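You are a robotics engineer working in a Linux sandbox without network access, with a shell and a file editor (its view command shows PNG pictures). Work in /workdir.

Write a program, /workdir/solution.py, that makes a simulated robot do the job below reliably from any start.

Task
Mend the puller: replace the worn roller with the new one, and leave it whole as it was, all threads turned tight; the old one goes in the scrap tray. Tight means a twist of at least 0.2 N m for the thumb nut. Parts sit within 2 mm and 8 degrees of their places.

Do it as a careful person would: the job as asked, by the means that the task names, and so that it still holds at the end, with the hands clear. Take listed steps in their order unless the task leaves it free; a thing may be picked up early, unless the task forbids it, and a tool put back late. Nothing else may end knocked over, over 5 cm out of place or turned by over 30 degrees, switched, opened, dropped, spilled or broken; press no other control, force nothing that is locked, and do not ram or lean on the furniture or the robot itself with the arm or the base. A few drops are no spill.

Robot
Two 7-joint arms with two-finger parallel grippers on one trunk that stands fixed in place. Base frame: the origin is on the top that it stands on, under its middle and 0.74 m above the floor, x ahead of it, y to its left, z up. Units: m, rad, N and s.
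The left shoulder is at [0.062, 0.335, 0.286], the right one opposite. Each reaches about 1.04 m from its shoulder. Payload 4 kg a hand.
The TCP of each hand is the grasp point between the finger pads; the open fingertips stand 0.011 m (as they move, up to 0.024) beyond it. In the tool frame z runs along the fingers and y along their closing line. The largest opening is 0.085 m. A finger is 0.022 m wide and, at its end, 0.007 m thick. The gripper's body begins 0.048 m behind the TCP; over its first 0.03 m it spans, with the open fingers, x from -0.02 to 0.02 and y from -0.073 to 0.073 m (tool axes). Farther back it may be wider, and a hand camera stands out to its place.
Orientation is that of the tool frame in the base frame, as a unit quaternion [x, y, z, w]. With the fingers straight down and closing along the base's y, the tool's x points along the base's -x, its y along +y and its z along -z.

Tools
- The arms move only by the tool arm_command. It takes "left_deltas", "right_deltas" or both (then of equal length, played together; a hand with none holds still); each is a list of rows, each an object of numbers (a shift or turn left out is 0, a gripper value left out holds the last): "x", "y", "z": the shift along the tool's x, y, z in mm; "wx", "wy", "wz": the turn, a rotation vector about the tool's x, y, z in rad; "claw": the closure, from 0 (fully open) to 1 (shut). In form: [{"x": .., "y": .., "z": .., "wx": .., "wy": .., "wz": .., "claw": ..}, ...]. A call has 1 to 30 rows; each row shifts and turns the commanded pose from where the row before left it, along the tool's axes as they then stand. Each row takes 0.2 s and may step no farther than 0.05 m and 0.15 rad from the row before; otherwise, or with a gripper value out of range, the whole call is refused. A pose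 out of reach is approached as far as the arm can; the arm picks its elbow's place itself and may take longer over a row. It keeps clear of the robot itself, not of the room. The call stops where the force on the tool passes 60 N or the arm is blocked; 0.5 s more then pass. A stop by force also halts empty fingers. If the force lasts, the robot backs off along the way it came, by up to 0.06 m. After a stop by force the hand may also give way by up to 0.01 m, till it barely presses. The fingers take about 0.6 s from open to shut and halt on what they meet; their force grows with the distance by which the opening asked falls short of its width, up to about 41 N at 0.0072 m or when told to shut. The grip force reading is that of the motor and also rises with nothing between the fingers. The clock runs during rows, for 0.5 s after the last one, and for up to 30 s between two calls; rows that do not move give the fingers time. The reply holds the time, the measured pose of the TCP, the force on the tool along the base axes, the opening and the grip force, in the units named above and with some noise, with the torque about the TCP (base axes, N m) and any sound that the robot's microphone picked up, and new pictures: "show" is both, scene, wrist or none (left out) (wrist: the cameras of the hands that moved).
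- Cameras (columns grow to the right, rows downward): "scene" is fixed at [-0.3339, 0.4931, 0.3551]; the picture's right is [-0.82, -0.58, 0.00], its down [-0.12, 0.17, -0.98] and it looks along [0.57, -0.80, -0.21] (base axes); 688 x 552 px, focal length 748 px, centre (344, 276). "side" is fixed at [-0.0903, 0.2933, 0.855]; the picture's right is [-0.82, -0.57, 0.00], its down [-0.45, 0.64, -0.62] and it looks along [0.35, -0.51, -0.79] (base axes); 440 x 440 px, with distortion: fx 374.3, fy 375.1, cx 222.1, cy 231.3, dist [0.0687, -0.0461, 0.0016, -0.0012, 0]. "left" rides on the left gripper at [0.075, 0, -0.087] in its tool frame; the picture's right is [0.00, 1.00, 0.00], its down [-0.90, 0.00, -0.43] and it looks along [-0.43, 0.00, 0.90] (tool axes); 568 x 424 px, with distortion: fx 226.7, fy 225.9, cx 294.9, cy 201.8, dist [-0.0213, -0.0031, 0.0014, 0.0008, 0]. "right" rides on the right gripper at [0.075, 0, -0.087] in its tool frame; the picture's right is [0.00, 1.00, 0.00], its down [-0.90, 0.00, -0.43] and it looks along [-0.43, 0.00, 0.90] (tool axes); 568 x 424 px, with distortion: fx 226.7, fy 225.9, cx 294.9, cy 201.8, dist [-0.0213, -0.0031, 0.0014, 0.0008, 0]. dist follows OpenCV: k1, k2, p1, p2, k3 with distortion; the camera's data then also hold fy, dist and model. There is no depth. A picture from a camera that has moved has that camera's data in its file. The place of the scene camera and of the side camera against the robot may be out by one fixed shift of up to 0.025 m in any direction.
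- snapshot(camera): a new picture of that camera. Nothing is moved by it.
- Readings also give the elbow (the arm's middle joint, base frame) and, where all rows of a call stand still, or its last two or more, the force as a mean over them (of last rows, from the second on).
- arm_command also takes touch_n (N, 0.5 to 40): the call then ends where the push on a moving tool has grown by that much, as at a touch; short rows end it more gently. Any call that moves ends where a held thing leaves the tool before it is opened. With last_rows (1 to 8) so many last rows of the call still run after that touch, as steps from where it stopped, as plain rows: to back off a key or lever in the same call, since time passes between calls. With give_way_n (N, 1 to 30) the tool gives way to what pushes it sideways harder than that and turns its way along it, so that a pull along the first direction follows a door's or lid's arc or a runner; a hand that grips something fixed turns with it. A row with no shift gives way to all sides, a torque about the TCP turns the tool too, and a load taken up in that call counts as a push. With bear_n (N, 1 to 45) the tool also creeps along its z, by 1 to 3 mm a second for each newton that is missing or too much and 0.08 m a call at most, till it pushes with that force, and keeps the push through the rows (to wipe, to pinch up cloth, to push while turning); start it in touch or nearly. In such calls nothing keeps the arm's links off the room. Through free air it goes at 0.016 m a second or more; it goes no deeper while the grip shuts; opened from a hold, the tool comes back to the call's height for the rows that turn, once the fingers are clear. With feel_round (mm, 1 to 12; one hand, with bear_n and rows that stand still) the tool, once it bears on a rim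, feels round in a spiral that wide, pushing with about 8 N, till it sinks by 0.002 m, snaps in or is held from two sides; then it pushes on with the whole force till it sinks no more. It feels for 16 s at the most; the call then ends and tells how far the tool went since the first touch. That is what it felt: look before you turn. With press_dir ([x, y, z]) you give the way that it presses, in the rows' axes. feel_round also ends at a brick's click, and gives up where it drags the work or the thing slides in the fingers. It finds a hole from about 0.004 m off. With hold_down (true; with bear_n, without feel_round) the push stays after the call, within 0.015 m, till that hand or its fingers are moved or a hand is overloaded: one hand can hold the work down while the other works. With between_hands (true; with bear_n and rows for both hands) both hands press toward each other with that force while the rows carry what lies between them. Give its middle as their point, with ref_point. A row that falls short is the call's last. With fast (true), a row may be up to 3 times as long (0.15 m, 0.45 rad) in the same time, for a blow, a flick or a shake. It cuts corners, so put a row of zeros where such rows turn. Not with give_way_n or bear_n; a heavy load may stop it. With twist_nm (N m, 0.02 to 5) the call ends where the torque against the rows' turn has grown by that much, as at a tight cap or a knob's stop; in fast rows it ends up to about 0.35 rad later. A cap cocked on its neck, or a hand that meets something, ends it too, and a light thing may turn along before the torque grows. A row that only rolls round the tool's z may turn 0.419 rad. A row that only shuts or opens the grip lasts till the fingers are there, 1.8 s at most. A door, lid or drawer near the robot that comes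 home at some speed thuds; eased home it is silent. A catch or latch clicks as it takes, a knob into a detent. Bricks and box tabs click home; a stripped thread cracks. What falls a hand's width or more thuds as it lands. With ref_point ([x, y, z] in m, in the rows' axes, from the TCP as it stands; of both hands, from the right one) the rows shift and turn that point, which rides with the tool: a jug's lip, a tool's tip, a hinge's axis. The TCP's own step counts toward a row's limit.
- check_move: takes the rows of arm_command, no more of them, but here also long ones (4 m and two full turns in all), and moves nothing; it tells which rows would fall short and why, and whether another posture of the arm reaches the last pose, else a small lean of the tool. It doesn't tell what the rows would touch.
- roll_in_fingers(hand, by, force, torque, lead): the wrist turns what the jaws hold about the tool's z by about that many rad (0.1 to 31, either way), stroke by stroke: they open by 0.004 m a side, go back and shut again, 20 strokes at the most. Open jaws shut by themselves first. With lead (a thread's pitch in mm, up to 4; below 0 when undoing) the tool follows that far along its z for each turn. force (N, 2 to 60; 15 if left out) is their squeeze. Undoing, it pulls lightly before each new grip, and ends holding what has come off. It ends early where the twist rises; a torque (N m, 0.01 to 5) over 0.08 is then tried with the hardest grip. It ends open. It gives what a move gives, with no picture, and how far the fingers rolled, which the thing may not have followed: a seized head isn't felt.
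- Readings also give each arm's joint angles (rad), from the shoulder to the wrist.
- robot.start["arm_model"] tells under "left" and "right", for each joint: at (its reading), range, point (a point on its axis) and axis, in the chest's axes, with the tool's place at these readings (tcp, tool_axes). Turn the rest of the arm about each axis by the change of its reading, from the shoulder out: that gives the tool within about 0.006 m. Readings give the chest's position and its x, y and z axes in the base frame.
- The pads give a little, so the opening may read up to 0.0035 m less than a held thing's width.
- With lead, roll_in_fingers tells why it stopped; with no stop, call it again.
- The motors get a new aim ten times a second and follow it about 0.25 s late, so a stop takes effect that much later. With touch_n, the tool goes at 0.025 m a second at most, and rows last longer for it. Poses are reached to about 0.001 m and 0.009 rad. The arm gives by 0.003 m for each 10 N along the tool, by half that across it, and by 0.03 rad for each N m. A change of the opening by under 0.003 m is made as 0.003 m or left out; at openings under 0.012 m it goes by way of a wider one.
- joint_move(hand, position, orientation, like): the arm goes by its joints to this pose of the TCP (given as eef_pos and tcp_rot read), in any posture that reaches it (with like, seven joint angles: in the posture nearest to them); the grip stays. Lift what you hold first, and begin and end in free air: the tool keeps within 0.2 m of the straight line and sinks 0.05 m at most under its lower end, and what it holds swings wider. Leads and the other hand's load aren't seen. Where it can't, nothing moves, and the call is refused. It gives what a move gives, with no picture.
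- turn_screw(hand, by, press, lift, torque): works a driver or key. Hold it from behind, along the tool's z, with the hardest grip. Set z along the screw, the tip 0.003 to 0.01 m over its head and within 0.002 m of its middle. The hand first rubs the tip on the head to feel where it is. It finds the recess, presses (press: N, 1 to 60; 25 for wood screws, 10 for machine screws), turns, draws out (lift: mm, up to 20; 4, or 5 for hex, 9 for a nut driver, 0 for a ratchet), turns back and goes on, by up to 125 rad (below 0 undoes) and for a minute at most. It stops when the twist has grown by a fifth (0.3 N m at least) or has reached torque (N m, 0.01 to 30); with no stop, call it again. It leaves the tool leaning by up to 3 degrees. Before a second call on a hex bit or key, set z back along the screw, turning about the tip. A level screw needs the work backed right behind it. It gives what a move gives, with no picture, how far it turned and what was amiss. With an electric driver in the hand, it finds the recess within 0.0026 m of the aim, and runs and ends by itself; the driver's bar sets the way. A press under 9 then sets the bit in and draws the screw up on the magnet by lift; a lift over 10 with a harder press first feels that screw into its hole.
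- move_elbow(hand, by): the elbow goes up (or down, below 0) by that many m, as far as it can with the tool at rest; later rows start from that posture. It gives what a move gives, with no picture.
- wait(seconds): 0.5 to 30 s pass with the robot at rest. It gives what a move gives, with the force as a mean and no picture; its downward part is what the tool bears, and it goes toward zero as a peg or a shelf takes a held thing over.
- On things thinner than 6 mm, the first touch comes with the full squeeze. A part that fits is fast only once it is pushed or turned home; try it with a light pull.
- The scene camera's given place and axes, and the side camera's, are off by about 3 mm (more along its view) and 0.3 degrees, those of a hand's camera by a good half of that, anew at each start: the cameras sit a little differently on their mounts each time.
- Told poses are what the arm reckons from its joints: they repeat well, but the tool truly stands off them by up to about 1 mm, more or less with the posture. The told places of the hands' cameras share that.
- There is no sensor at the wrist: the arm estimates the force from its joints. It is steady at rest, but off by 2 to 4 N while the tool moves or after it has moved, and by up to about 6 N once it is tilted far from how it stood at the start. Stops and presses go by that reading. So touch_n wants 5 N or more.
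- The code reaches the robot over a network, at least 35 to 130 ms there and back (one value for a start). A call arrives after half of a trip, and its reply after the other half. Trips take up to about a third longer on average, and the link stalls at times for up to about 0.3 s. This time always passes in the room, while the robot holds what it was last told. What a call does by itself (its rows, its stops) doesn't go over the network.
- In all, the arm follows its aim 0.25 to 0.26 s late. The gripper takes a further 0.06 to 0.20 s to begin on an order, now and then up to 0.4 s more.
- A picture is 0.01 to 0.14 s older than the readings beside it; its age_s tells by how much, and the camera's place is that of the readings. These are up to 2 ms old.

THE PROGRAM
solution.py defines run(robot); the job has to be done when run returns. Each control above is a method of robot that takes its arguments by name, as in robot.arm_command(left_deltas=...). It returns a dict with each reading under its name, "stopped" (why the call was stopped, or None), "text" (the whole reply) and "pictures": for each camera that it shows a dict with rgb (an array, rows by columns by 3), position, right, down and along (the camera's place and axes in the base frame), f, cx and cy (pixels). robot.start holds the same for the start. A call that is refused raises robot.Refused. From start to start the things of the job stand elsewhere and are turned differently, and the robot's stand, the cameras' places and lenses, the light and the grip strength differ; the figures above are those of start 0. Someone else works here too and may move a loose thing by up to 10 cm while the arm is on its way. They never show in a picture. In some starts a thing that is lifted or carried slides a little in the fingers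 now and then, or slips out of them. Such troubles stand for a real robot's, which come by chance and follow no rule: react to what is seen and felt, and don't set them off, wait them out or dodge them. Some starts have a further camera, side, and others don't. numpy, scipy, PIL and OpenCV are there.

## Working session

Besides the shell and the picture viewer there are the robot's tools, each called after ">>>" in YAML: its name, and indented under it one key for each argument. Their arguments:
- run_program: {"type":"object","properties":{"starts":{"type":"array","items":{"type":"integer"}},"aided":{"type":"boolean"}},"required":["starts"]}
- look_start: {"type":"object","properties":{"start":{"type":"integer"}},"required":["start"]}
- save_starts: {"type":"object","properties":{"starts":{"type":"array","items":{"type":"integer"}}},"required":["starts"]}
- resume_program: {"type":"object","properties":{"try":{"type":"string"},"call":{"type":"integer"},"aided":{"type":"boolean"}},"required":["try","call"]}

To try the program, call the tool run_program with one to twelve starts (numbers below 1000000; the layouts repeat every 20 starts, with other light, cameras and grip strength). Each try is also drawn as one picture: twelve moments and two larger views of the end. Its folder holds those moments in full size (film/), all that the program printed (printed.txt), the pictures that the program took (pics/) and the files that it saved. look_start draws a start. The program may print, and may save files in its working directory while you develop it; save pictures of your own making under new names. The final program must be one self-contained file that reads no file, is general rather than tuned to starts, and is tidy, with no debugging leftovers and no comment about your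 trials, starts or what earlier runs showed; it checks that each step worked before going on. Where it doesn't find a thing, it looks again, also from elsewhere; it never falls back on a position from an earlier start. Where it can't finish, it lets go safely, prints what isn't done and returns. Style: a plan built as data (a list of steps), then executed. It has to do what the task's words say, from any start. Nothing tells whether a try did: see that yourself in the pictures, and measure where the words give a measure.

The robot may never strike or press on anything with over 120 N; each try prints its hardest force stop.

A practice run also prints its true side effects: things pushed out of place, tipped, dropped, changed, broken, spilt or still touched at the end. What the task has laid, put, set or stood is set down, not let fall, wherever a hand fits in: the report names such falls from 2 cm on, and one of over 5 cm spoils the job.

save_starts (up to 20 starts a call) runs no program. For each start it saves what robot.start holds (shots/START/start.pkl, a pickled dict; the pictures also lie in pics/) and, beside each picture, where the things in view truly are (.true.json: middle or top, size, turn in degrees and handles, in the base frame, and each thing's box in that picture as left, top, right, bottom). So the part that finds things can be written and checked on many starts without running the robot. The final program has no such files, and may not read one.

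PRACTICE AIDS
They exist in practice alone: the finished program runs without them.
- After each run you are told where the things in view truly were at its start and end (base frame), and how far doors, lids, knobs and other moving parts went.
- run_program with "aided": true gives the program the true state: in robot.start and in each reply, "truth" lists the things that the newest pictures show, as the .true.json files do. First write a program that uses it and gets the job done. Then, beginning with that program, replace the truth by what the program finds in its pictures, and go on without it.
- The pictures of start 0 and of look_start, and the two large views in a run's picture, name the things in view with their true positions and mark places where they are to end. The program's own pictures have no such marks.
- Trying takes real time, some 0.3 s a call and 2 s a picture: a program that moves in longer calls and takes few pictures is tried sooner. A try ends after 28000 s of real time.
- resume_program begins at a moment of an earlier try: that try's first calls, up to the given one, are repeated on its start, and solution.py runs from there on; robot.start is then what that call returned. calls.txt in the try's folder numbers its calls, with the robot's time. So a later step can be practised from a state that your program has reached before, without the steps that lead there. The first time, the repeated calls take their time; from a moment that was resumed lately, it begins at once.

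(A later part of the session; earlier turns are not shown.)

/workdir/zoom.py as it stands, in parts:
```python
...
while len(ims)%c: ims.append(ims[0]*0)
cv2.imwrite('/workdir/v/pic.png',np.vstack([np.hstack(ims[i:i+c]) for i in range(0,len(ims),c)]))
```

>>> run_program:
  starts: [200,202,204,207,209,211,212,213,215,216,217,219]

```text
start 200: the program ran to its end; ended at 933 s after 563 calls; force stops 0; side effects: none; picture: runs/021_start200/film.png
truly, at the start (base frame, m): roller middle [0.101, -0.23, 0.015], turned -30.0 degrees; knurled wheel middle [0.14, 0.008, 0.029], turned -90.0 degrees; bearing plate middle [0.14, 0.025, 0.049], turned -90.0 degrees; large gear middle [0.14, 0.04, 0.058], turned -90.0 degrees; small gear middle [0.14, 0.008, 0.058], turned -90.0 degrees; gear cover middle [0.14, 0.025, 0.071], turned -90.0 degrees; spacer middle [0.14, 0.085, 0.06], turned -90.0 degrees; spacer middle [0.14, -0.035, 0.06], turned -90.0 degrees; thumb nut middle [0.14, 0.085, 0.082], turned -90.0 degrees; thumb nut middle [0.14, -0.035, 0.082], turned -90.0 degrees; worn roller middle [0.14, 0.04, 0.029], turned -90.0 degrees; scrap top [0.27, -0.29, 0.004], turned -90.0 degrees; elastic puller leaflet middle [0.429, -0.115, 0.133], turned -90.0 degrees; scrap tray middle [0.27, -0.29, 0.014], turned -90.0 degrees
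truly, at the end (base frame, m): roller middle [0.14, 0.04, 0.029], turned 60.0 degrees; knurled wheel middle [0.14, 0.008, 0.029], turned -90.0 degrees; bearing plate middle [0.14, 0.025, 0.049], turned -90.0 degrees; large gear middle [0.14, 0.04, 0.058], turned -90.0 degrees; small gear middle [0.14, 0.008, 0.058], turned -75.0 degrees; gear cover middle [0.14, 0.025, 0.071], turned -91.0 degrees; spacer middle [0.14, 0.085, 0.06], turned -90.0 degrees; spacer middle [0.14, -0.035, 0.06], turned -90.0 degrees; thumb nut middle [0.14, 0.085, 0.082], turned -3.0 degrees; thumb nut middle [0.14, -0.035, 0.082], turned 30.0 degrees; worn roller middle [0.267, -0.287, 0.019], turned -45.0 degrees; scrap top [0.27, -0.29, 0.004], turned -90.0 degrees; elastic puller leaflet middle [0.429, -0.115, 0.133], turned -90.0 degrees; tension unit leaflet middle [0.429, 0.485, 0.133], turned -90.0 degrees; scrap tray middle [0.27, -0.29, 0.014], turned -90.0 degrees
put_on: the right spacer has slid in the fingers
The puller is mended and the worn roller is in the scrap tray.

start 202: the program ran to its end; ended at 1146 s after 753 calls; force stops 0; side effects: none; picture: runs/021_start202/film.png
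truly, at the start (base frame, m): roller middle [0.186, -0.106, 0.015], turned 42.0 degrees; knurled wheel middle [0.19, 0.008, 0.029], turned -90.0 degrees; bearing plate middle [0.19, 0.025, 0.049], turned -90.0 degrees; large gear middle [0.19, 0.04, 0.058], turned -90.0 degrees; small gear middle [0.19, 0.008, 0.058], turned -90.0 degrees; gear cover middle [0.19, 0.025, 0.071], turned -90.0 degrees; spacer middle [0.19, 0.085, 0.06], turned -90.0 degrees; spacer middle [0.19, -0.035, 0.06], turned -90.0 degrees; thumb nut middle [0.19, 0.085, 0.082], turned -90.0 degrees; thumb nut middle [0.19, -0.035, 0.082], turned -90.0 degrees; worn roller middle [0.19, 0.04, 0.029], turned -90.0 degrees; scrap top [0.32, -0.29, 0.004], turned -90.0 degrees; elastic puller leaflet middle [0.479, -0.141, 0.133], turned -91.0 degrees; scrap tray middle [0.32, -0.29, 0.014], turned -90.0 degrees; tension unit leaflet middle [0.479, 0.485, 0.133], turned -90.0 degrees
truly, at the end (base frame, m): roller middle [0.19, 0.04, 0.029], turned 42.0 degrees; knurled wheel middle [0.19, 0.008, 0.029], turned -90.0 degrees; bearing plate middle [0.19, 0.025, 0.049], turned -90.0 degrees; large gear middle [0.19, 0.04, 0.058], turned -88.0 degrees; small gear middle [0.19, 0.008, 0.058], turned -88.0 degrees; gear cover middle [0.19, 0.026, 0.071], turned -90.0 degrees; spacer middle [0.19, 0.085, 0.06], turned -90.0 degrees; spacer middle [0.19, -0.035, 0.06], turned -90.0 degrees; thumb nut middle [0.19, 0.085, 0.082], turned 33.0 degrees; thumb nut middle [0.19, -0.035, 0.082], turned 34.0 degrees; worn roller middle [0.317, -0.29, 0.019], turned -45.0 degrees; scrap top [0.32, -0.29, 0.004], turned -90.0 degrees; tension unit leaflet middle [0.479, 0.485, 0.133], turned -90.0 degrees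; elastic puller leaflet middle [0.479, -0.141, 0.133], turned -91.0 degrees; scrap tray middle [0.32, -0.29, 0.014], turned -90.0 degrees
put_on: stopped in row 1 (right hand): the held thing left the tool; the commanded pose is now the measured one
put_on: the small gear is nowhere to be seen
take_off: stopped in row 1 (right hand): the held thing left the tool; the commanded pose is now the measured one
take_off: the small gear is nowhere to be seen
The puller is mended and the worn roller is in the scrap tray.

start 204: the program ran to its end; ended at 908 s after 543 calls; force stops 0; side effects: none; picture: runs/021_start204/film.png
truly, at the start (base frame, m): roller middle [0.205, -0.077, 0.015], turned 161.0 degrees; knurled wheel middle [0.24, 0.058, 0.029], turned -90.0 degrees; bearing plate middle [0.24, 0.075, 0.049], turned -90.0 degrees; large gear middle [0.24, 0.09, 0.058], turned -90.0 degrees; small gear middle [0.24, 0.058, 0.058], turned -90.0 degrees; gear cover middle [0.24, 0.075, 0.071], turned -90.0 degrees; spacer middle [0.24, 0.135, 0.06], turned -90.0 degrees; thumb nut middle [0.24, 0.135, 0.082], turned -90.0 degrees; thumb nut middle [0.24, 0.015, 0.082], turned -90.0 degrees; worn roller middle [0.24, 0.09, 0.029], turned -90.0 degrees; scrap top [0.337, -0.182, 0.004], turned -87.0 degrees; elastic puller leaflet middle [0.518, -0.076, 0.133], turned -86.0 degrees; scrap tray middle [0.337, -0.182, 0.014], turned -87.0 degrees; tension unit leaflet middle [0.529, 0.535, 0.133], turned -90.0 degrees
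truly, at the end (base frame, m): roller middle [0.24, 0.09, 0.029], turned 161.0 degrees; knurled wheel middle [0.24, 0.058, 0.029], turned -90.0 degrees; bearing plate middle [0.24, 0.075, 0.049], turned -90.0 degrees; large gear middle [0.24, 0.09, 0.058], turned -90.0 degrees; small gear middle [0.24, 0.058, 0.058], turned -166.0 degrees; gear cover middle [0.239, 0.075, 0.071], turned -90.0 degrees; spacer middle [0.24, 0.135, 0.06], turned -91.0 degrees; thumb nut middle [0.24, 0.135, 0.082], turned 34.0 degrees; thumb nut middle [0.24, 0.015, 0.082], turned 34.0 degrees; worn roller middle [0.338, -0.181, 0.019], turned -45.0 degrees; scrap top [0.337, -0.182, 0.004], turned -87.0 degrees; tension unit leaflet middle [0.529, 0.535, 0.133], turned -90.0 degrees; elastic puller leaflet middle [0.518, -0.076, 0.133], turned -86.0 degrees; scrap tray middle [0.337, -0.182, 0.014], turned -87.0 degrees
take_off: stopped in row 4 (right hand): the held thing left the tool; the commanded pose is now the measured one
The puller is mended and the worn roller is in the scrap tray.

start 207: the program ran to its end; ended at 917 s after 517 calls; force stops 0; side effects: none; picture: runs/021_start207/film.png
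truly, at the start (base frame, m): roller middle [0.347, -0.275, 0.015], turned -17.0 degrees; knurled wheel middle [0.29, 0.008, 0.029], turned -90.0 degrees; bearing plate middle [0.29, 0.025, 0.049], turned -90.0 degrees; large gear middle [0.29, 0.04, 0.058], turned -90.0 degrees; gear cover middle [0.29, 0.025, 0.071], turned -90.0 degrees; spacer middle [0.29, 0.085, 0.06], turned -90.0 degrees; spacer middle [0.29, -0.035, 0.06], turned -90.0 degrees; thumb nut middle [0.29, 0.085, 0.082], turned -90.0 degrees; thumb nut middle [0.29, -0.035, 0.082], turned -90.0 degrees; worn roller middle [0.29, 0.04, 0.029], turned -90.0 degrees; scrap top [0.343, -0.174, 0.004], turned 100.0 degrees; elastic puller leaflet middle [0.579, -0.115, 0.133], turned -90.0 degrees; scrap tray middle [0.343, -0.174, 0.014], turned 100.0 degrees
truly, at the end (base frame, m): roller middle [0.29, 0.04, 0.029], turned -14.0 degrees; knurled wheel middle [0.29, 0.008, 0.029], turned -90.0 degrees; bearing plate middle [0.29, 0.025, 0.049], turned -90.0 degrees; large gear middle [0.29, 0.04, 0.058], turned -90.0 degrees; gear cover middle [0.289, 0.025, 0.071], turned -90.0 degrees; spacer middle [0.29, 0.085, 0.06], turned -90.0 degrees; thumb nut middle [0.29, 0.085, 0.082], turned 31.0 degrees; thumb nut middle [0.29, -0.035, 0.082], turned 32.0 degrees; worn roller middle [0.341, -0.174, 0.019], turned -135.0 degrees; scrap top [0.343, -0.174, 0.004], turned 100.0 degrees; scrap tray middle [0.343, -0.174, 0.014], turned 100.0 degrees; tension unit leaflet middle [0.579, 0.485, 0.133], turned -90.0 degrees; elastic puller leaflet middle [0.579, -0.115, 0.133], turned -90.0 degrees
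put_on: the new roller is not where it was
The puller is mended and the worn roller is in the scrap tray.

start 209: the program ran to its end; ended at 895 s after 542 calls; force stops 0; side effects: none; picture: runs/021_start209/film.png
truly, at the start (base frame, m): roller middle [0.382, -0.073, 0.015], turned -175.0 degrees; knurled wheel middle [0.29, 0.008, 0.029], turned -90.0 degrees; bearing plate middle [0.29, 0.025, 0.049], turned -90.0 degrees; large gear middle [0.29, 0.04, 0.058], turned -90.0 degrees; gear cover middle [0.29, 0.025, 0.071], turned -90.0 degrees; spacer middle [0.29, 0.085, 0.06], turned -90.0 degrees; thumb nut middle [0.29, 0.085, 0.082], turned -90.0 degrees; thumb nut middle [0.29, -0.035, 0.082], turned -90.0 degrees; worn roller middle [0.29, 0.04, 0.029], turned -90.0 degrees; scrap top [0.42, -0.29, 0.004], turned -90.0 degrees; elastic puller leaflet middle [0.585, -0.035, 0.133], turned -91.0 degrees; scrap tray middle [0.42, -0.29, 0.014], turned -90.0 degrees
truly, at the end (base frame, m): roller middle [0.29, 0.04, 0.029], turned 169.0 degrees; knurled wheel middle [0.29, 0.008, 0.029], turned -90.0 degrees; bearing plate middle [0.29, 0.025, 0.049], turned -90.0 degrees; large gear middle [0.29, 0.04, 0.058], turned -90.0 degrees; gear cover middle [0.29, 0.025, 0.071], turned -91.0 degrees; spacer middle [0.29, 0.085, 0.06], turned -90.0 degrees; thumb nut middle [0.29, 0.085, 0.082], turned 31.0 degrees; thumb nut middle [0.29, -0.035, 0.082], turned 33.0 degrees; worn roller middle [0.418, -0.29, 0.019], turned -45.0 degrees; scrap top [0.42, -0.29, 0.004], turned -90.0 degrees; tension unit leaflet middle [0.579, 0.485, 0.133], turned -90.0 degrees; elastic puller leaflet middle [0.585, -0.035, 0.133],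 turned -91.0 degrees
take_off: the left spacer is not between the fingers
put_on: stopped in row 2 (right hand): the held thing left the tool; the commanded pose is now the measured one
The puller is mended and the worn roller is in the scrap tray.

start 211: the program ran to its end; ended at 1057 s after 632 calls; force stops 0; side effects: none; picture: runs/021_start211/film.png
truly, at the start (base frame, m): roller middle [0.144, -0.2, 0.015], turned 17.0 degrees; knurled wheel middle [0.14, 0.058, 0.029], turned -90.0 degrees; bearing plate middle [0.14, 0.075, 0.049], turned -90.0 degrees; large gear middle [0.14, 0.09, 0.058], turned -90.0 degrees; small gear middle [0.14, 0.058, 0.058], turned -90.0 degrees; gear cover middle [0.14, 0.075, 0.071], turned -90.0 degrees; spacer middle [0.14, 0.015, 0.06], turned -90.0 degrees; thumb nut middle [0.14, 0.135, 0.082], turned -90.0 degrees; thumb nut middle [0.14, 0.015, 0.082], turned -90.0 degrees; worn roller middle [0.14, 0.09, 0.029], turned -90.0 degrees; scrap top [0.27, -0.24, 0.004], turned -90.0 degrees; elastic puller leaflet middle [0.432, -0.099, 0.133], turned -89.0 degrees; scrap tray middle [0.27, -0.24, 0.014], turned -90.0 degrees
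truly, at the end (base frame, m): roller middle [0.14, 0.09, 0.029], turned -13.0 degrees; knurled wheel middle [0.14, 0.058, 0.029], turned -90.0 degrees; bearing plate middle [0.14, 0.076, 0.049], turned -90.0 degrees; large gear middle [0.14, 0.09, 0.058], turned -90.0 degrees; small gear middle [0.14, 0.058, 0.058], turned -89.0 degrees; gear cover middle [0.14, 0.075, 0.071], turned -91.0 degrees; spacer middle [0.14, 0.015, 0.06], turned -91.0 degrees; thumb nut middle [0.14, 0.135, 0.082], turned 175.0 degrees; thumb nut middle [0.14, 0.015, 0.082], turned 32.0 degrees; worn roller middle [0.269, -0.239, 0.019], turned -30.0 degrees; scrap top [0.27, -0.24, 0.004], turned -90.0 degrees; elastic puller leaflet middle [0.432, -0.099, 0.133], turned -89.0 degrees; tension unit leaflet middle [0.429, 0.535, 0.133], turned -90.0 degrees; scrap tray middle [0.27, -0.24, 0.014], turned -90.0 degrees
put_on: the right spacer has slid in the fingers
put_on: stopped in row 3 (right hand): the held thing left the tool; the commanded pose is now the measured one
put_on: stopped in row 5 (right hand): the held thing left the tool; the commanded pose is now the measured one
put_on: stopped in row 1 (right hand): the held thing left the tool; the commanded pose is now the measured one
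The puller is mended and the worn roller is in the scrap tray.

start 212: the program ran to its end; ended at 1146 s after 780 calls; force stops 1, the hardest at 65 N; side effects: none; picture: runs/021_start212/film.png
truly, at the start (base frame, m): roller middle [0.159, 0.171, 0.015], turned 56.0 degrees; knurled wheel middle [0.24, 0.058, 0.029], turned -90.0 degrees; bearing plate middle [0.24, 0.075, 0.049], turned -90.0 degrees; large gear middle [0.24, 0.09, 0.058], turned -90.0 degrees; gear cover middle [0.24, 0.075, 0.071], turned -90.0 degrees; spacer middle [0.24, 0.135, 0.06], turned -90.0 degrees; thumb nut middle [0.24, 0.135, 0.082], turned -90.0 degrees; thumb nut middle [0.24, 0.015, 0.082], turned -90.0 degrees; worn roller middle [0.24, 0.09, 0.029], turned -90.0 degrees; scrap top [0.37, -0.24, 0.004], turned -90.0 degrees; elastic puller leaflet middle [0.532, -0.063, 0.133], turned -90.0 degrees; tension unit leaflet middle [0.529, 0.535, 0.133], turned -90.0 degrees; scrap tray middle [0.37, -0.24, 0.014], turned -90.0 degrees
truly, at the end (base frame, m): roller middle [0.159, 0.171, 0.015], turned 56.0 degrees; knurled wheel middle [0.24, 0.058, 0.029], turned -90.0 degrees; bearing plate middle [0.387, 0.178, 0.004], turned -90.0 degrees; large gear middle [0.224, 0.197, 0.005], turned -45.0 degrees; small gear middle [0.323, -0.082, 0.005], turned -90.0 degrees; gear cover middle [0.152, 0.044, 0.004], turned -90.0 degrees; spacer middle [0.278, -0.065, 0.007], turned -90.0 degrees; spacer middle [0.323, 0.187, 0.007], turned -90.0 degrees; thumb nut middle [0.216, -0.038, 0.008], turned -124.0 degrees; thumb nut middle [0.332, -0.037, 0.008], turned 54.0 degrees; worn roller middle [0.185, 0.103, 0.026], turned -107.0 degrees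; scrap top [0.37, -0.24, 0.004], turned -90.0 degrees; tension unit leaflet middle [0.529, 0.535, 0.133], turned -90.0 degrees; elastic puller leaflet middle [0.532, -0.063, 0.133], turned -90.0 degrees; scrap tray middle [0.37, -0.24, 0.014], turned -90.0 degrees
scrap: stopped in row 1 (right hand): the held thing left the tool; the commanded pose is now the measured one
scrap: stopped in row 5 (right hand): the force on the tool passed its limit at 65 N (the readings are from after the stop); the commanded pose is now the measured one
scrap: there is no room for the hand
scrap: the worn roller is nowhere to be seen
scrap: the worn roller is nowhere to be seen
scrap: the worn roller is nowhere to be seen
scrap: the worn roller is nowhere to be seen
scrap: the worn roller is nowhere to be seen
scrap: the worn roller is nowhere to be seen
scrap: the worn roller is nowhere to be seen
scrap: the worn roller is nowhere to be seen
scrap: the worn roller is nowhere to be seen
Not done: scrap worn roller; put_on new roller; put_on bearing plate; put_on large gear; put_on small gear; put_on left spacer; put_on right spacer; put_on gear cover; put_on left thumb nut; put_on right thumb nut; screw_tight left thumb nut; screw_tight right thumb nut; check_work; withdraw

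start 213: the program ran to its end; ended at 910 s after 588 calls; force stops 0; side effects: none; picture: runs/021_start213/film.png
truly, at the start (base frame, m): roller middle [0.334, -0.053, 0.015], turned -140.0 degrees; knurled wheel middle [0.24, 0.058, 0.029], turned -90.0 degrees; bearing plate middle [0.24, 0.075, 0.049], turned -90.0 degrees; large gear middle [0.24, 0.09, 0.058], turned -90.0 degrees; small gear middle [0.24, 0.058, 0.058], turned -90.0 degrees; gear cover middle [0.24, 0.075, 0.071], turned -90.0 degrees; spacer middle [0.24, 0.135, 0.06], turned -90.0 degrees; spacer middle [0.24, 0.015, 0.06], turned -90.0 degrees; thumb nut middle [0.24, 0.135, 0.082], turned -90.0 degrees; thumb nut middle [0.24, 0.015, 0.082], turned -90.0 degrees; worn roller middle [0.24, 0.09, 0.029], turned -90.0 degrees; scrap top [0.354, -0.209, 0.004], turned -171.0 degrees; elastic puller leaflet middle [0.529, -0.065, 0.133], turned -90.0 degrees; scrap tray middle [0.354, -0.209, 0.014], turned -171.0 degrees; tension unit leaflet middle [0.529, 0.535, 0.133], turned -90.0 degrees
truly, at the end (base frame, m): roller middle [0.24, 0.09, 0.029], turned -140.0 degrees; knurled wheel middle [0.24, 0.058, 0.029], turned -90.0 degrees; bearing plate middle [0.24, 0.074, 0.049], turned -90.0 degrees; large gear middle [0.24, 0.09, 0.058], turned -90.0 degrees; small gear middle [0.24, 0.058, 0.058], turned -90.0 degrees; gear cover middle [0.24, 0.075, 0.071], turned -90.0 degrees; spacer middle [0.24, 0.135, 0.06], turned -91.0 degrees; spacer middle [0.24, 0.015, 0.06], turned -90.0 degrees; thumb nut middle [0.24, 0.135, 0.09], turned 54.0 degrees; thumb nut middle [0.224, -0.036, 0.008], turned 55.0 degrees; worn roller middle [0.354, -0.208,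 0.019], turned -90.0 degrees; scrap top [0.354, -0.209, 0.004], turned -171.0 degrees; tension unit leaflet middle [0.529, 0.535, 0.133], turned -90.0 degrees; elastic puller leaflet middle [0.529, -0.065, 0.133], turned -90.0 degrees; scrap tray middle [0.354, -0.209, 0.014], turned -171.0 degrees
put_on: the right thumb nut is not where it was
put_on: the right thumb nut is not where it was
put_on: the right thumb nut is not where it was
put_on: the right thumb nut is not where it was
put_on: the right thumb nut is not where it was
put_on: the right thumb nut is not where it was
put_on: the right thumb nut is not where it was
put_on: the right thumb nut is not where it was
put_on: the right thumb nut is not where it was
put_on: the right thumb nut is not where it was
put_on: the right thumb nut is not where it was
put_on: the right thumb nut is not where it was
Not done: put_on right thumb nut; screw_tight left thumb nut; screw_tight right thumb nut; check_work; withdraw

start 215: the program ran to its end; ended at 1108 s after 737 calls; force stops 0; side effects: ef worn was dropped, not set down; picture: runs/021_start215/film.png
truly, at the start (base frame, m): roller middle [0.087, -0.096, 0.015], turned 153.0 degrees; knurled wheel middle [0.14, 0.058, 0.029], turned -90.0 degrees; bearing plate middle [0.14, 0.075, 0.049], turned -90.0 degrees; large gear middle [0.14, 0.09, 0.058], turned -90.0 degrees; small gear middle [0.14, 0.058, 0.058], turned -90.0 degrees; gear cover middle [0.14, 0.075, 0.071], turned -90.0 degrees; spacer middle [0.14, 0.015, 0.06], turned -90.0 degrees; thumb nut middle [0.14, 0.135, 0.082], turned -90.0 degrees; thumb nut middle [0.14, 0.015, 0.082], turned -90.0 degrees; worn roller middle [0.14, 0.09, 0.029], turned -90.0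 degrees; scrap top [0.231, -0.178, 0.004], turned 76.0 degrees; elastic puller leaflet middle [0.402, -0.02, 0.133], turned -90.0 degrees; tension unit leaflet middle [0.429, 0.535, 0.133], turned -90.0 degrees; scrap tray middle [0.231, -0.178, 0.014], turned 76.0 degrees
truly, at the end (base frame, m): roller middle [0.087, -0.096, 0.015], turned 153.0 degrees; knurled wheel middle [0.14, 0.058, 0.029], turned -90.0 degrees; bearing plate middle [0.251, 0.251, 0.004], turned -105.0 degrees; small gear middle [0.007, 0.178, 0.005], turned -45.0 degrees; gear cover middle [0.054, 0.149, 0.004], turned -120.0 degrees; spacer middle [0.178, 0.214, 0.007], turned -135.0 degrees; spacer middle [0.16, -0.101, 0.007], turned -90.0 degrees; thumb nut middle [0.197, -0.064, 0.008], turned 55.0 degrees; thumb nut middle [0.143, -0.055, 0.008], turned 55.0 degrees; worn roller middle [0.024, 0.066, 0.02], turned -66.0 degrees; scrap top [0.231, -0.178, 0.004], turned 76.0 degrees; elastic puller leaflet middle [0.402, -0.02, 0.133], turned -90.0 degrees; tension unit leaflet middle [0.429, 0.535, 0.133], turned -90.0 degrees; scrap tray middle [0.231, -0.178, 0.014], turned 76.0 degrees
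scrap: stopped in row 9 (right hand): the held thing left the tool; the commanded pose is now the measured one
scrap: the worn roller is not where it was
scrap: the worn roller is not where it was
scrap: the worn roller is nowhere to be seen
scrap: the worn roller is not where it was
scrap: the worn roller is nowhere to be seen
scrap: the worn roller is nowhere to be seen
scrap: the worn roller is not where it was
scrap: the worn roller is nowhere to be seen
scrap: the worn roller is nowhere to be seen
scrap: the worn roller is not where it was
scrap: the worn roller is not where it was
Not done: scrap worn roller; put_on new roller; put_on bearing plate; put_on large gear; put_on small gear; put_on left spacer; put_on right spacer; put_on gear cover; put_on left thumb nut; put_on right thumb nut; screw_tight left thumb nut; screw_tight right thumb nut; check_work; withdraw

start 216: the program ran to its end; ended at 911 s after 518 calls; force stops 0; side effects: none; picture: runs/021_start216/film.png
truly, at the start (base frame, m): roller middle [0.278, 0.037, 0.015], turned 111.0 degrees; knurled wheel middle [0.14, 0.058, 0.029], turned -90.0 degrees; bearing plate middle [0.14, 0.075, 0.049], turned -90.0 degrees; large gear middle [0.14, 0.09, 0.058], turned -90.0 degrees; gear cover middle [0.14, 0.075, 0.071], turned -90.0 degrees; spacer middle [0.14, 0.015, 0.06], turned -90.0 degrees; thumb nut middle [0.14, 0.135, 0.082], turned -90.0 degrees; thumb nut middle [0.14, 0.015, 0.082], turned -90.0 degrees; worn roller middle [0.14, 0.09, 0.029], turned -90.0 degrees; scrap top [0.184, -0.106, 0.004], turned -16.0 degrees; tension unit leaflet middle [0.429, 0.535, 0.133], turned -90.0 degrees; elastic puller leaflet middle [0.429, -0.065, 0.133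], turned -90.0 degrees; scrap tray middle [0.184, -0.106, 0.014], turned -16.0 degrees
truly, at the end (base frame, m): roller middle [0.14, 0.09, 0.029], turned 36.0 degrees; knurled wheel middle [0.14, 0.058, 0.029], turned -90.0 degrees; bearing plate middle [0.14, 0.075, 0.049], turned -90.0 degrees; large gear middle [0.14, 0.09, 0.058], turned -90.0 degrees; small gear middle [0.14, 0.058, 0.058], turned -106.0 degrees; gear cover middle [0.139, 0.075, 0.071], turned -90.0 degrees; spacer middle [0.14, 0.015, 0.06], turned -90.0 degrees; thumb nut middle [0.14, 0.135, 0.082], turned 0.0 degrees; thumb nut middle [0.14, 0.015, 0.082], turned 32.0 degrees; worn roller middle [0.185, -0.106, 0.019], turned -90.0 degrees; scrap top [0.184, -0.106, 0.004], turned -16.0 degrees; elastic puller leaflet middle [0.429, -0.065, 0.133], turned -90.0 degrees; scrap tray middle [0.184, -0.106, 0.014], turned -16.0 degrees; tension unit leaflet middle [0.429, 0.535, 0.133], turned -90.0 degrees
put_on: the left spacer has slid in the fingers
The puller is mended and the worn roller is in the scrap tray.

start 217: the program ran to its end; ended at 923 s after 568 calls; force stops 0; side effects: none; picture: runs/021_start217/film.png
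truly, at the start (base frame, m): roller middle [0.321, 0.128, 0.015], turned 149.0 degrees; knurled wheel middle [0.19, 0.008, 0.029], turned -90.0 degrees; bearing plate middle [0.19, 0.025, 0.049], turned -90.0 degrees; large gear middle [0.19, 0.04, 0.058], turned -90.0 degrees; small gear middle [0.19, 0.008, 0.058], turned -90.0 degrees; gear cover middle [0.19, 0.025, 0.071], turned -90.0 degrees; spacer middle [0.19, 0.085, 0.06], turned -90.0 degrees; spacer middle [0.19, -0.035, 0.06], turned -90.0 degrees; thumb nut middle [0.19, 0.085, 0.082], turned -90.0 degrees; thumb nut middle [0.19, -0.035, 0.082], turned -90.0 degrees; worn roller middle [0.19, 0.04, 0.029], turned -90.0 degrees; scrap top [0.32, -0.29, 0.004], turned -90.0 degrees; elastic puller leaflet middle [0.479, -0.115, 0.133], turned -90.0 degrees; scrap tray middle [0.32, -0.29, 0.014], turned -90.0 degrees; tension unit leaflet middle [0.479, 0.485, 0.133], turned -90.0 degrees
truly, at the end (base frame, m): roller middle [0.19, 0.04, 0.029], turned 149.0 degrees; knurled wheel middle [0.19, 0.008, 0.029], turned -90.0 degrees; bearing plate middle [0.19, 0.025, 0.049], turned -90.0 degrees; large gear middle [0.19, 0.04, 0.058], turned -90.0 degrees; small gear middle [0.19, 0.008, 0.058], turned -91.0 degrees; gear cover middle [0.19, 0.025, 0.071], turned -90.0 degrees; spacer middle [0.19, 0.085, 0.06], turned -76.0 degrees; spacer middle [0.19, -0.035, 0.06], turned -90.0 degrees; thumb nut middle [0.19, 0.085, 0.082], turned 30.0 degrees; thumb nut middle [0.19, -0.035, 0.082], turned 32.0 degrees; worn roller middle [0.318, -0.289, 0.019], turned -45.0 degrees; scrap top [0.32, -0.29, 0.004], turned -90.0 degrees; tension unit leaflet middle [0.479, 0.485, 0.133], turned -90.0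 degrees; elastic puller leaflet middle [0.479, -0.115, 0.133], turned -90.0 degrees; scrap tray middle [0.32, -0.29, 0.014], turned -90.0 degrees
put_on: the bearing plate is not where it was
check_work: the puller does not look whole
check_work: the puller does not look whole
check_work: the puller does not look whole
The puller is mended and the worn roller is in the scrap tray.

start 219: the program ran to its end; ended at 913 s after 543 calls; force stops 0; side effects: none; picture: runs/021_start219/film.png
truly, at the start (base frame, m): roller middle [0.198, -0.041, 0.015], turned 161.0 degrees; knurled wheel middle [0.24, 0.058, 0.029], turned -90.0 degrees; bearing plate middle [0.24, 0.075, 0.049], turned -90.0 degrees; large gear middle [0.24, 0.09, 0.058], turned -90.0 degrees; small gear middle [0.24, 0.058, 0.058], turned -90.0 degrees; gear cover middle [0.24, 0.075, 0.071], turned -90.0 degrees; spacer middle [0.24, 0.135, 0.06], turned -90.0 degrees; spacer middle [0.24, 0.015, 0.06], turned -90.0 degrees; thumb nut middle [0.24, 0.135, 0.082], turned -90.0 degrees; thumb nut middle [0.24, 0.015, 0.082], turned -90.0 degrees; worn roller middle [0.24, 0.09, 0.029], turned -90.0 degrees; scrap top [0.37, -0.24, 0.004], turned -90.0 degrees; elastic puller leaflet middle [0.53, -0.024, 0.133], turned -91.0 degrees; scrap tray middle [0.37, -0.24, 0.014], turned -90.0 degrees; tension unit leaflet middle [0.529, 0.535, 0.133], turned -90.0 degrees
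truly, at the end (base frame, m): roller middle [0.24, 0.09, 0.029], turned 161.0 degrees; knurled wheel middle [0.24, 0.058, 0.029], turned -90.0 degrees; bearing plate middle [0.24, 0.076, 0.049], turned -90.0 degrees; large gear middle [0.24, 0.09, 0.058], turned -90.0 degrees; small gear middle [0.24, 0.058, 0.058], turned -90.0 degrees; gear cover middle [0.24, 0.075, 0.071], turned -90.0 degrees; spacer middle [0.24, 0.135, 0.06], turned -90.0 degrees; spacer middle [0.24, 0.015, 0.06], turned -90.0 degrees; thumb nut middle [0.24, 0.135, 0.082], turned 31.0 degrees; thumb nut middle [0.24, 0.015, 0.082], turned 33.0 degrees; worn roller middle [0.37, -0.24, 0.019], turned -45.0 degrees; scrap top [0.37, -0.24, 0.004], turned -90.0 degrees; tension unit leaflet middle [0.529, 0.535, 0.133], turned -90.0 degrees; elastic puller leaflet middle [0.53, -0.024, 0.133], turned -91.0 degrees; scrap tray middle [0.37, -0.24, 0.014], turned -90.0 degrees
put_on: stopped in row 2 (right hand): the held thing left the tool; the commanded pose is now the measured one
put_on: the right spacer has slid in the fingers
The puller is mended and the worn roller is in the scrap tray.
```

```bash
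cd /workdir; ls runs/021_start213 runs/021_start213/pics | head -20; ls runs/021_start213/pics | wc -l; tail -40 runs/021_start213/calls.txt | cut -c1-220; ls runs/021_start213/pics | tail -14; cat runs/021_start213/pics/$(ls runs/021_start213/pics | grep json | tail -1)
```

```text
runs/021_start213:
calls.txt
film
film.png
pics
printed.txt
solution.py

runs/021_start213/pics:
000_left.json
000_left.png
000_right.json
000_right.png
000_scene.json
000_scene.png
000_side.json
000_side.png
008_right.json
008_right.png
010_right.json
208
549 856.4 s check_move
550 857.4 s arm_command
551 858.2 s arm_command
552 859.0 s arm_command
553 859.3 s check_move
554 860.7 s arm_command
555 861.4 s arm_command
556 861.6 s check_move
557 864.2 s arm_command
558 865.0 s arm_command
559 872.4 s arm_command
560 872.5 s check_move
561 873.2 s arm_command
562 875.8 s arm_command
563 876.6 s arm_command
564 877.4 s arm_command
565 878.2 s arm_command
566 879.4 s arm_command
567 881.6 s arm_command
568 881.8 s check_move
569 882.7 s arm_command
570 883.5 s arm_command
571 884.3 s arm_command
572 884.7 s check_move
573 886.1 s arm_command
574 886.9 s arm_command
575 887.1 s check_move
576 889.6 s arm_command
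577 890.4 s arm_command
578 897.8 s arm_command
579 897.9 s check_move
580 898.6 s arm_command
581 901.2 s arm_command
582 902.0 s arm_command
583 902.8 s arm_command
584 903.7 s arm_command
585 904.7 s arm_command
586 906.9 s arm_command
587 908.6 s arm_command
588 909.4 s arm_command
614_right.json
614_right.png
616_right.json
616_right.png
622_right.json
622_right.png
625_right.json
625_right.png
628_right.json
628_right.png
634_right.json
634_right.png
636_right.json
636_right.png
{"position": [0.2236, 0.0366, 0.134], "right": [1.0, 0.0054, -0.0017], "down": [0.0057, -0.9023, 0.4312], "along": [0.0008, -0.4312, -0.9023], "f": 226.7, "cx": 294.9, "cy": 201.8, "fy": 225.9, "dist": [-0.0213, -0.0031, 0.0014, 0.0008, 0], "model": "radial", "age_s": 0.043}
```

```bash
cd /workdir; cat > rp.py <<'E'
"""montage of the pictures that a run saved: rp.py cols run:a,b or run:a-b"""
import cv2,numpy as np,sys,glob
ims=[]
for a in sys.argv[2:]:
    d,ns=a.split(':'); have=sorted(int(f.split('/')[-1].split('_')[0]) for f in glob.glob(f'/workdir/runs/{d}/pics/*_right.png'))
    for n in ns.split(','):
        for m in ([h for h in have if int(n.split('-')[0])<=h<=int(n.split('-')[1])] if '-' in n else [min(h for h in have if h>=int(n))]):
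            im=cv2.imread(f'/workdir/runs/{d}/pics/{m:03d}_right.png')[:330,70:520].copy(); cv2.putText(im,f'{d[-3:]} {m}',(4,14),0,0.5,(255,0,255)); ims.append(im)
c=int(sys.argv[1])
while len(ims)%c: ims.append(ims[0]*0)
cv2.imwrite('/workdir/v/pic.png',np.vstack([np.hstack(ims[i:i+c]) for i in range(0,len(ims),c)]))
E
python3 rp.py 3 021_start213:614-640 021_start217:9999 2>/dev/null || (ls runs/021_start217/pics | tail -12; python3 rp.py 3 021_start213:614-640)
```

```text
597_right.json
597_right.png
601_right.json
601_right.png
605_right.json
605_right.png
611_right.json
611_right.png
614_right.json
614_right.png
618_right.json
618_right.png
```

View /workdir/v/pic.png

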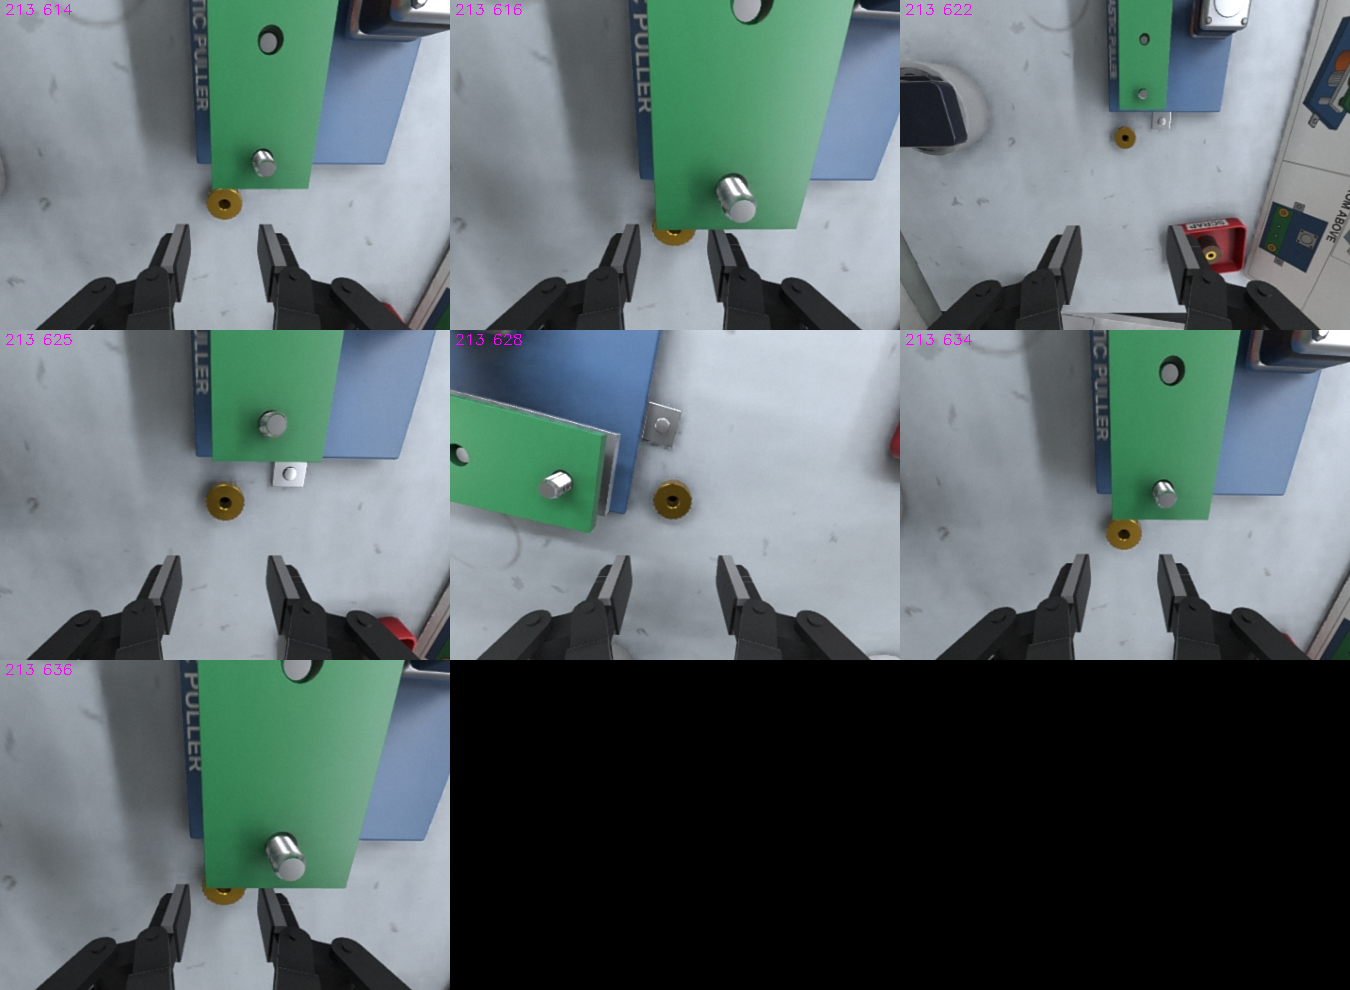

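```bash
cd /workdir; grep -n "" runs/021_start212/calls.txt | sed -n 195,300p | awk '{printf "%s %s %s %s| ", $1,$2,$4,$5}' | cut -c1-3000; echo; ls runs/021_start212/pics | grep png | tr '\n' ' ' | sed 's/_right.png//g'; python3 rp.py 4 021_start212:225-345
```

```text
195:195 407.1 arm_command | 196:196 407.2 check_move | 197:197 407.8 arm_command | 198:198 408.7 arm_command | 199:199 408.8 check_move | 200:200 411.4 arm_command | 201:201 412.1 arm_command | 202:202 412.9 arm_command | 203:203 414.4 arm_command | 204:204 417.7 arm_command | 205:205 418.4 arm_command | 206:206 421.9 arm_command | 207:207 423.6 arm_command | 208:208 425.5 arm_command | 209:209 425.6 check_move | 210:210 426.6 arm_command | 211:211 429.5 arm_command | 212:212 430.3 arm_command | 213:213 430.7 check_move | 214:214 431.5 arm_command | 215:215 432.6 arm_command | 216:216 433.4 arm_command | 217:217 433.5 check_move | 218:218 434.3 arm_command | 219:219 437.9 arm_command | 220:220 438.6 arm_command | 221:221 439.3 arm_command | 222:222 443.6 arm_command | 223:223 443.7 check_move | 224:224 444.4 arm_command | 225:225 446.2 arm_command | 226:226 446.9 arm_command | 227:227 449.7 arm_command | 228:228 455.2 arm_command | 229:229 456.8 arm_command | 230:230 457.7 arm_command | 231:231 459.8 arm_command | 232:232 460.2 check_move | 233:233 462.7 arm_command | 234:234 463.5 arm_command | 235:235 464.2 arm_command | 236:236 464.7 check_move | 237:237 465.9 arm_command | 238:238 468.5 arm_command | 239:239 469.2 arm_command | 240:240 469.7 check_move | 241:241 470.7 arm_command | 242:242 471.9 arm_command | 243:243 472.6 arm_command | 244:244 472.8 check_move | 245:245 473.5 arm_command | 246:246 476.1 arm_command | 247:247 476.8 arm_command | 248:248 481.1 arm_command | 249:249 482.4 arm_command |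 250:250 482.5 check_move | 251:251 485.9 arm_command | 252:252 486.7 arm_command | 253:253 490.4 arm_command | 254:254 491.2 arm_command | 255:255 494.4 arm_command | 256:256 495.3 arm_command | 257:257 497.0 arm_command | 258:258 497.2 check_move | 259:259 500.1 arm_command | 260:260 500.8 arm_command | 261:261 501.6 arm_command | 262:262 502.0 check_move | 263:263 503.1 arm_command | 264:264 505.8 arm_command | 265:265 506.6 arm_command | 266:266 507.0 check_move | 267:267 507.8 arm_command | 268:268 509.1 arm_command | 269:269 509.9 arm_command | 270:270 510.0 check_move | 271:271 512.5 arm_command | 272:272 513.3 arm_command | 273:273 516.8 check_move | 274:274 518.3 arm_command | 275:275 521.0 arm_command | 276:276 521.7 arm_command | 277:277 522.2 check_move | 278:278 524.6 arm_command | 279:279 525.3 arm_command | 280:280 525.8 check_move | 281:281 528.1 arm_command | 282:282 530.0 arm_command | 283:283 530.9 arm_command | 284:284 531.6 arm_command | 285:285 532.0 check_move | 286:286 534.3 arm_command | 287:287 535.8 arm_command | 288:288 536.2 check_move | 289:289 537.7 arm_command | 290:290 540.0 arm_command | 291:291 540.7 arm_command | 292:292 541.1 check_move | 293:293 543.4 arm_command | 294:294 544.9 arm_command | 295:295 545.3 check_move | 296:296 546.8 arm_command | 297:297 547.5 arm_command | 298:298 548.0 check_move | 299:299 549.8 arm_command | 300:300 550.5 arm_command | 

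000_left.png 000 000_scene.png 000_side.png 008 010 013 017 019 022 024 027 083 135 149 163 179 193 207 221 225 239 250 254 259 274 279 283 287 302 306 310 313 318 321 326 329 333 336 339 343 347 351 354 357 362 366 371 374 378 381 386 389 394 397 400 403 407 411 414 417 423 427 431 434 438 441 446 449 454 457 460 463 467 471 474 477 482 487 491 494 498 501 506 509 514 517 520 523 527 531 534 537 542 546 550 554 558 561 566 569 573 576 579 582 586 591 594 597 602 606 610 613 617 620 626 629 633 636 639 642 646 650 653 656 661 666 670 673 677 680 685 688 692 695 698 701 705 710 713 716 721 725 729 732 736 739 744 748 752 755 758 761 765 769 772 775 780 784 788 791 796 799 804 807 811 814 817 820 824 828 831 834 
```

View /workdir/v/pic.png

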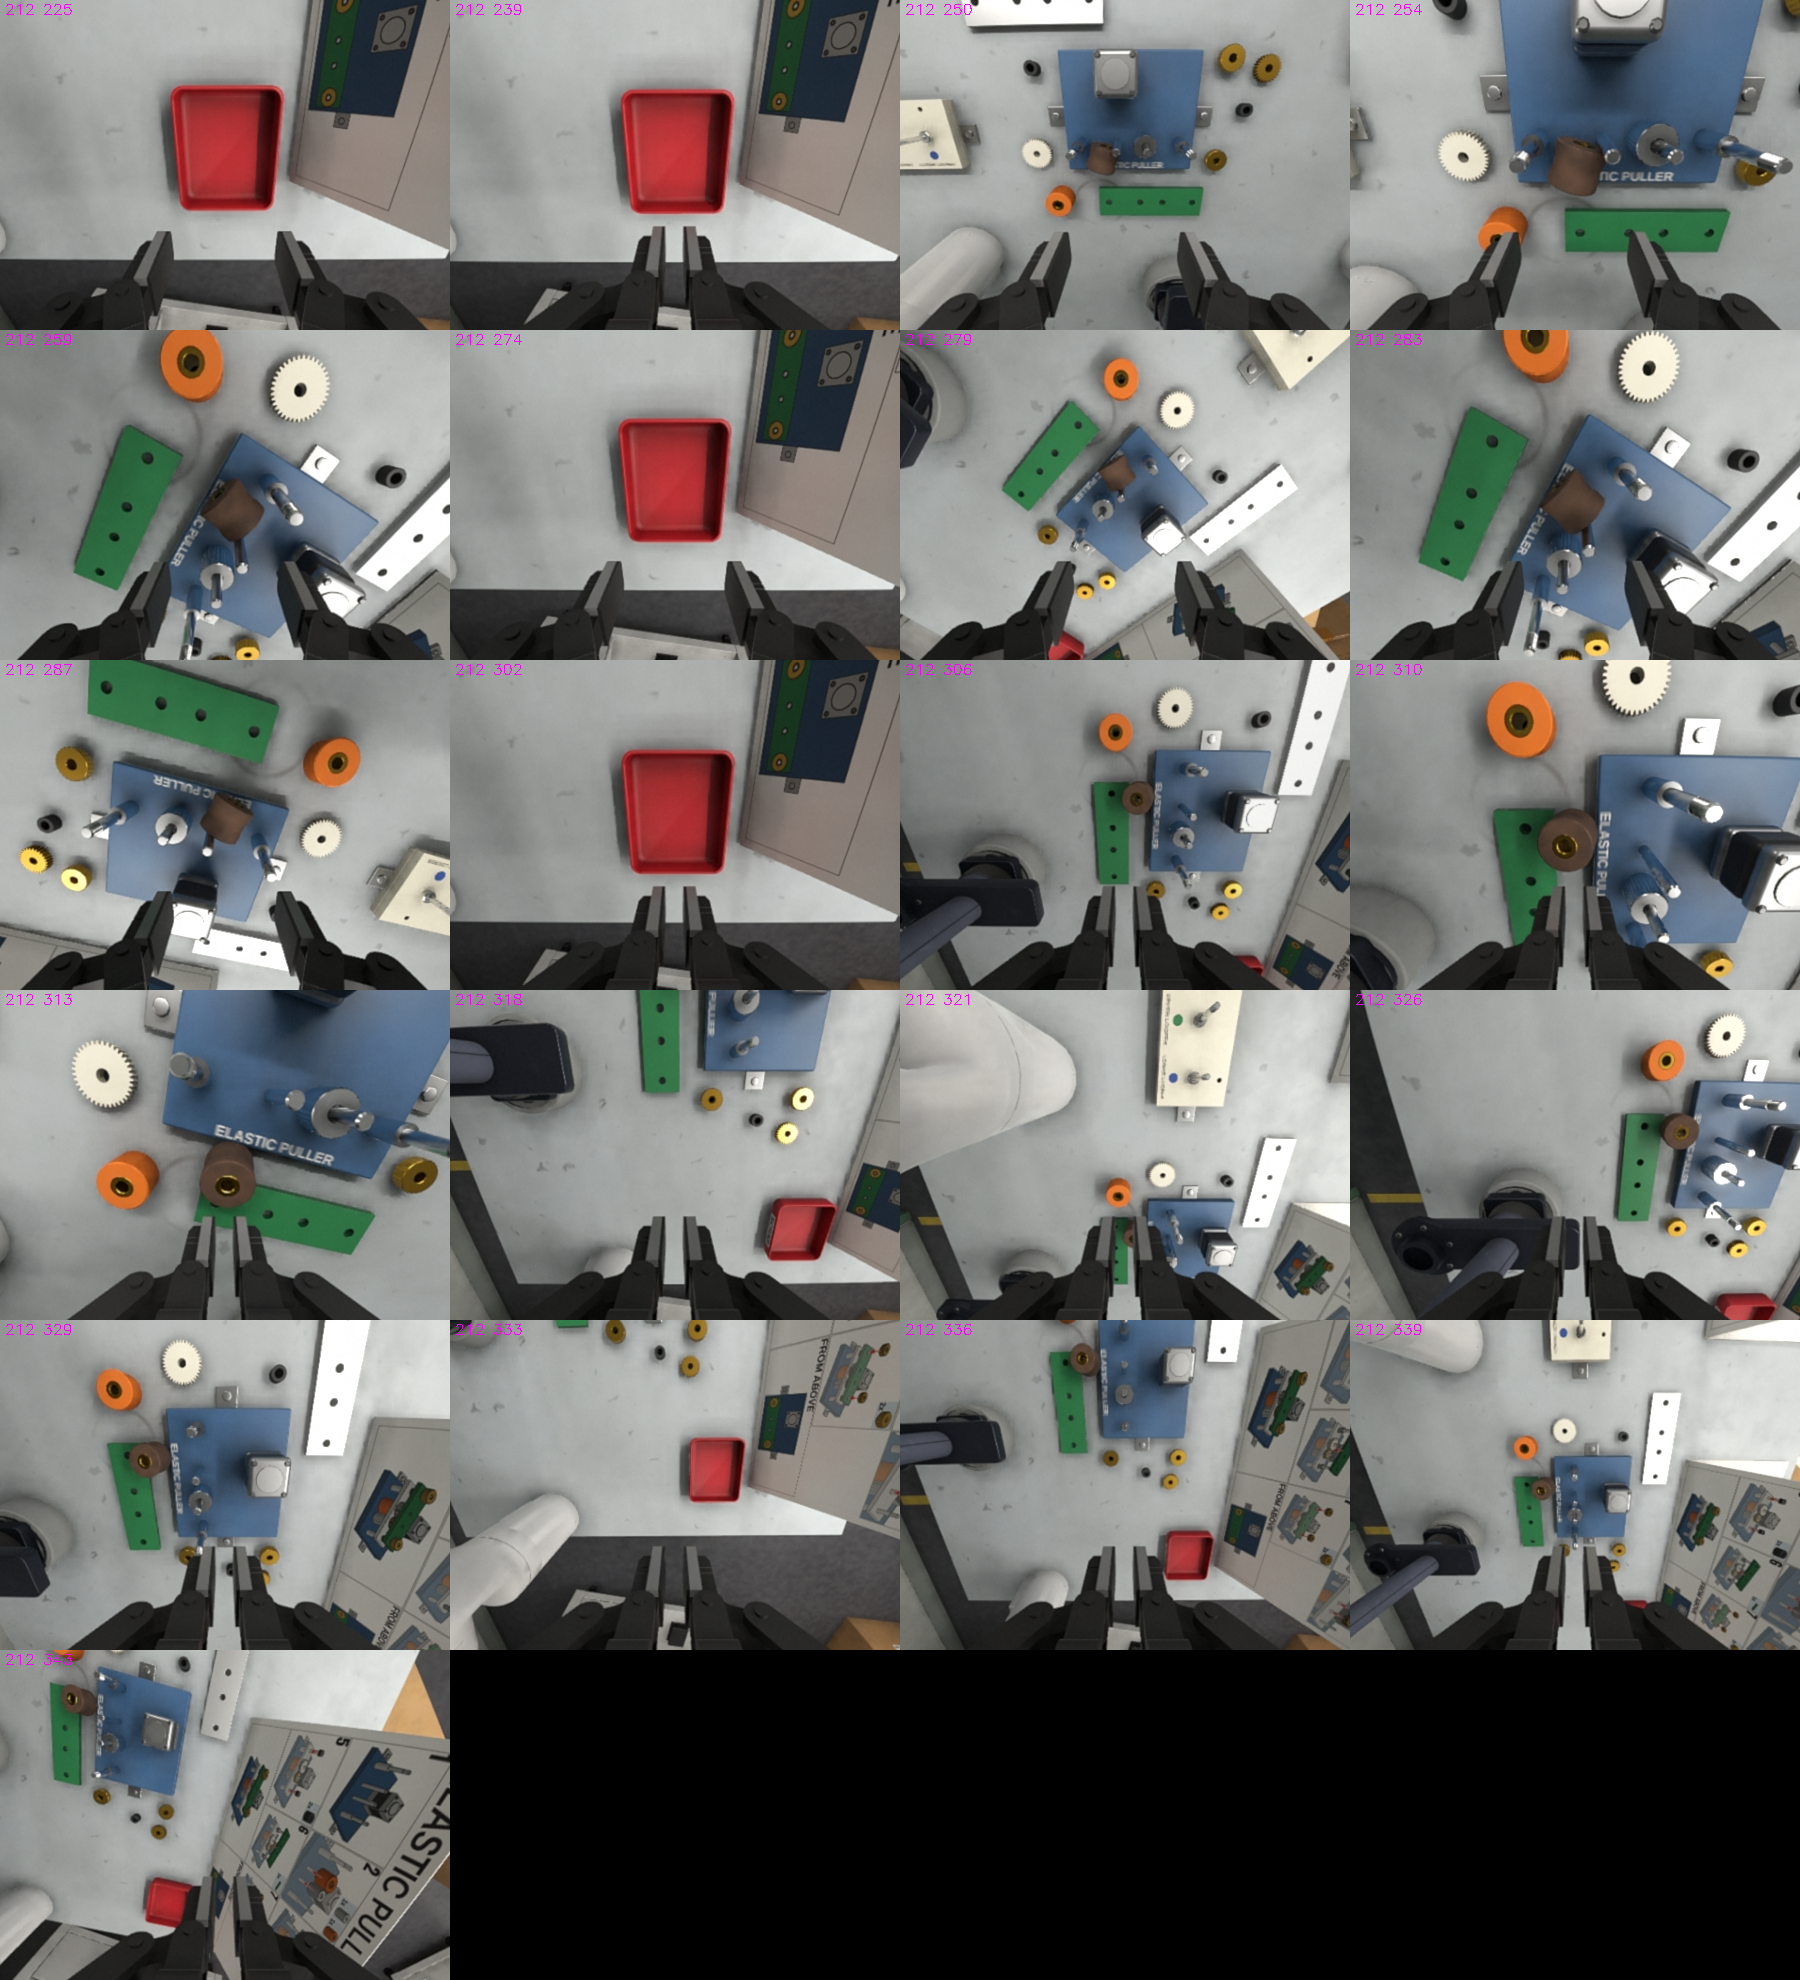

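```bash
cd /workdir; ls runs/021_start215/pics | grep png | tr '\n' ' ' | sed 's/_right.png//g' | cut -c1-400; python3 rp.py 4 021_start215:240-290 021_start217:605,611,614,618
```

```text
000_left.png 000 000_scene.png 000_side.png 008 010 013 017 019 022 024 027 082 130 144 158 174 189 206 223 227 239 251 255 261 266 275 281 287 294 299 308 314 319 324 331 337 341 347 352 355 358 361 364 367 370 373 379 385 390 395 400 409 415 420 432 438 445 449 453 456 459 462 466 469 472 475 480 486 491 502 508 516 520 524 527 531 534 537 540 543 546 551 557 564 571 579 587 594 599 610 616 623 
```

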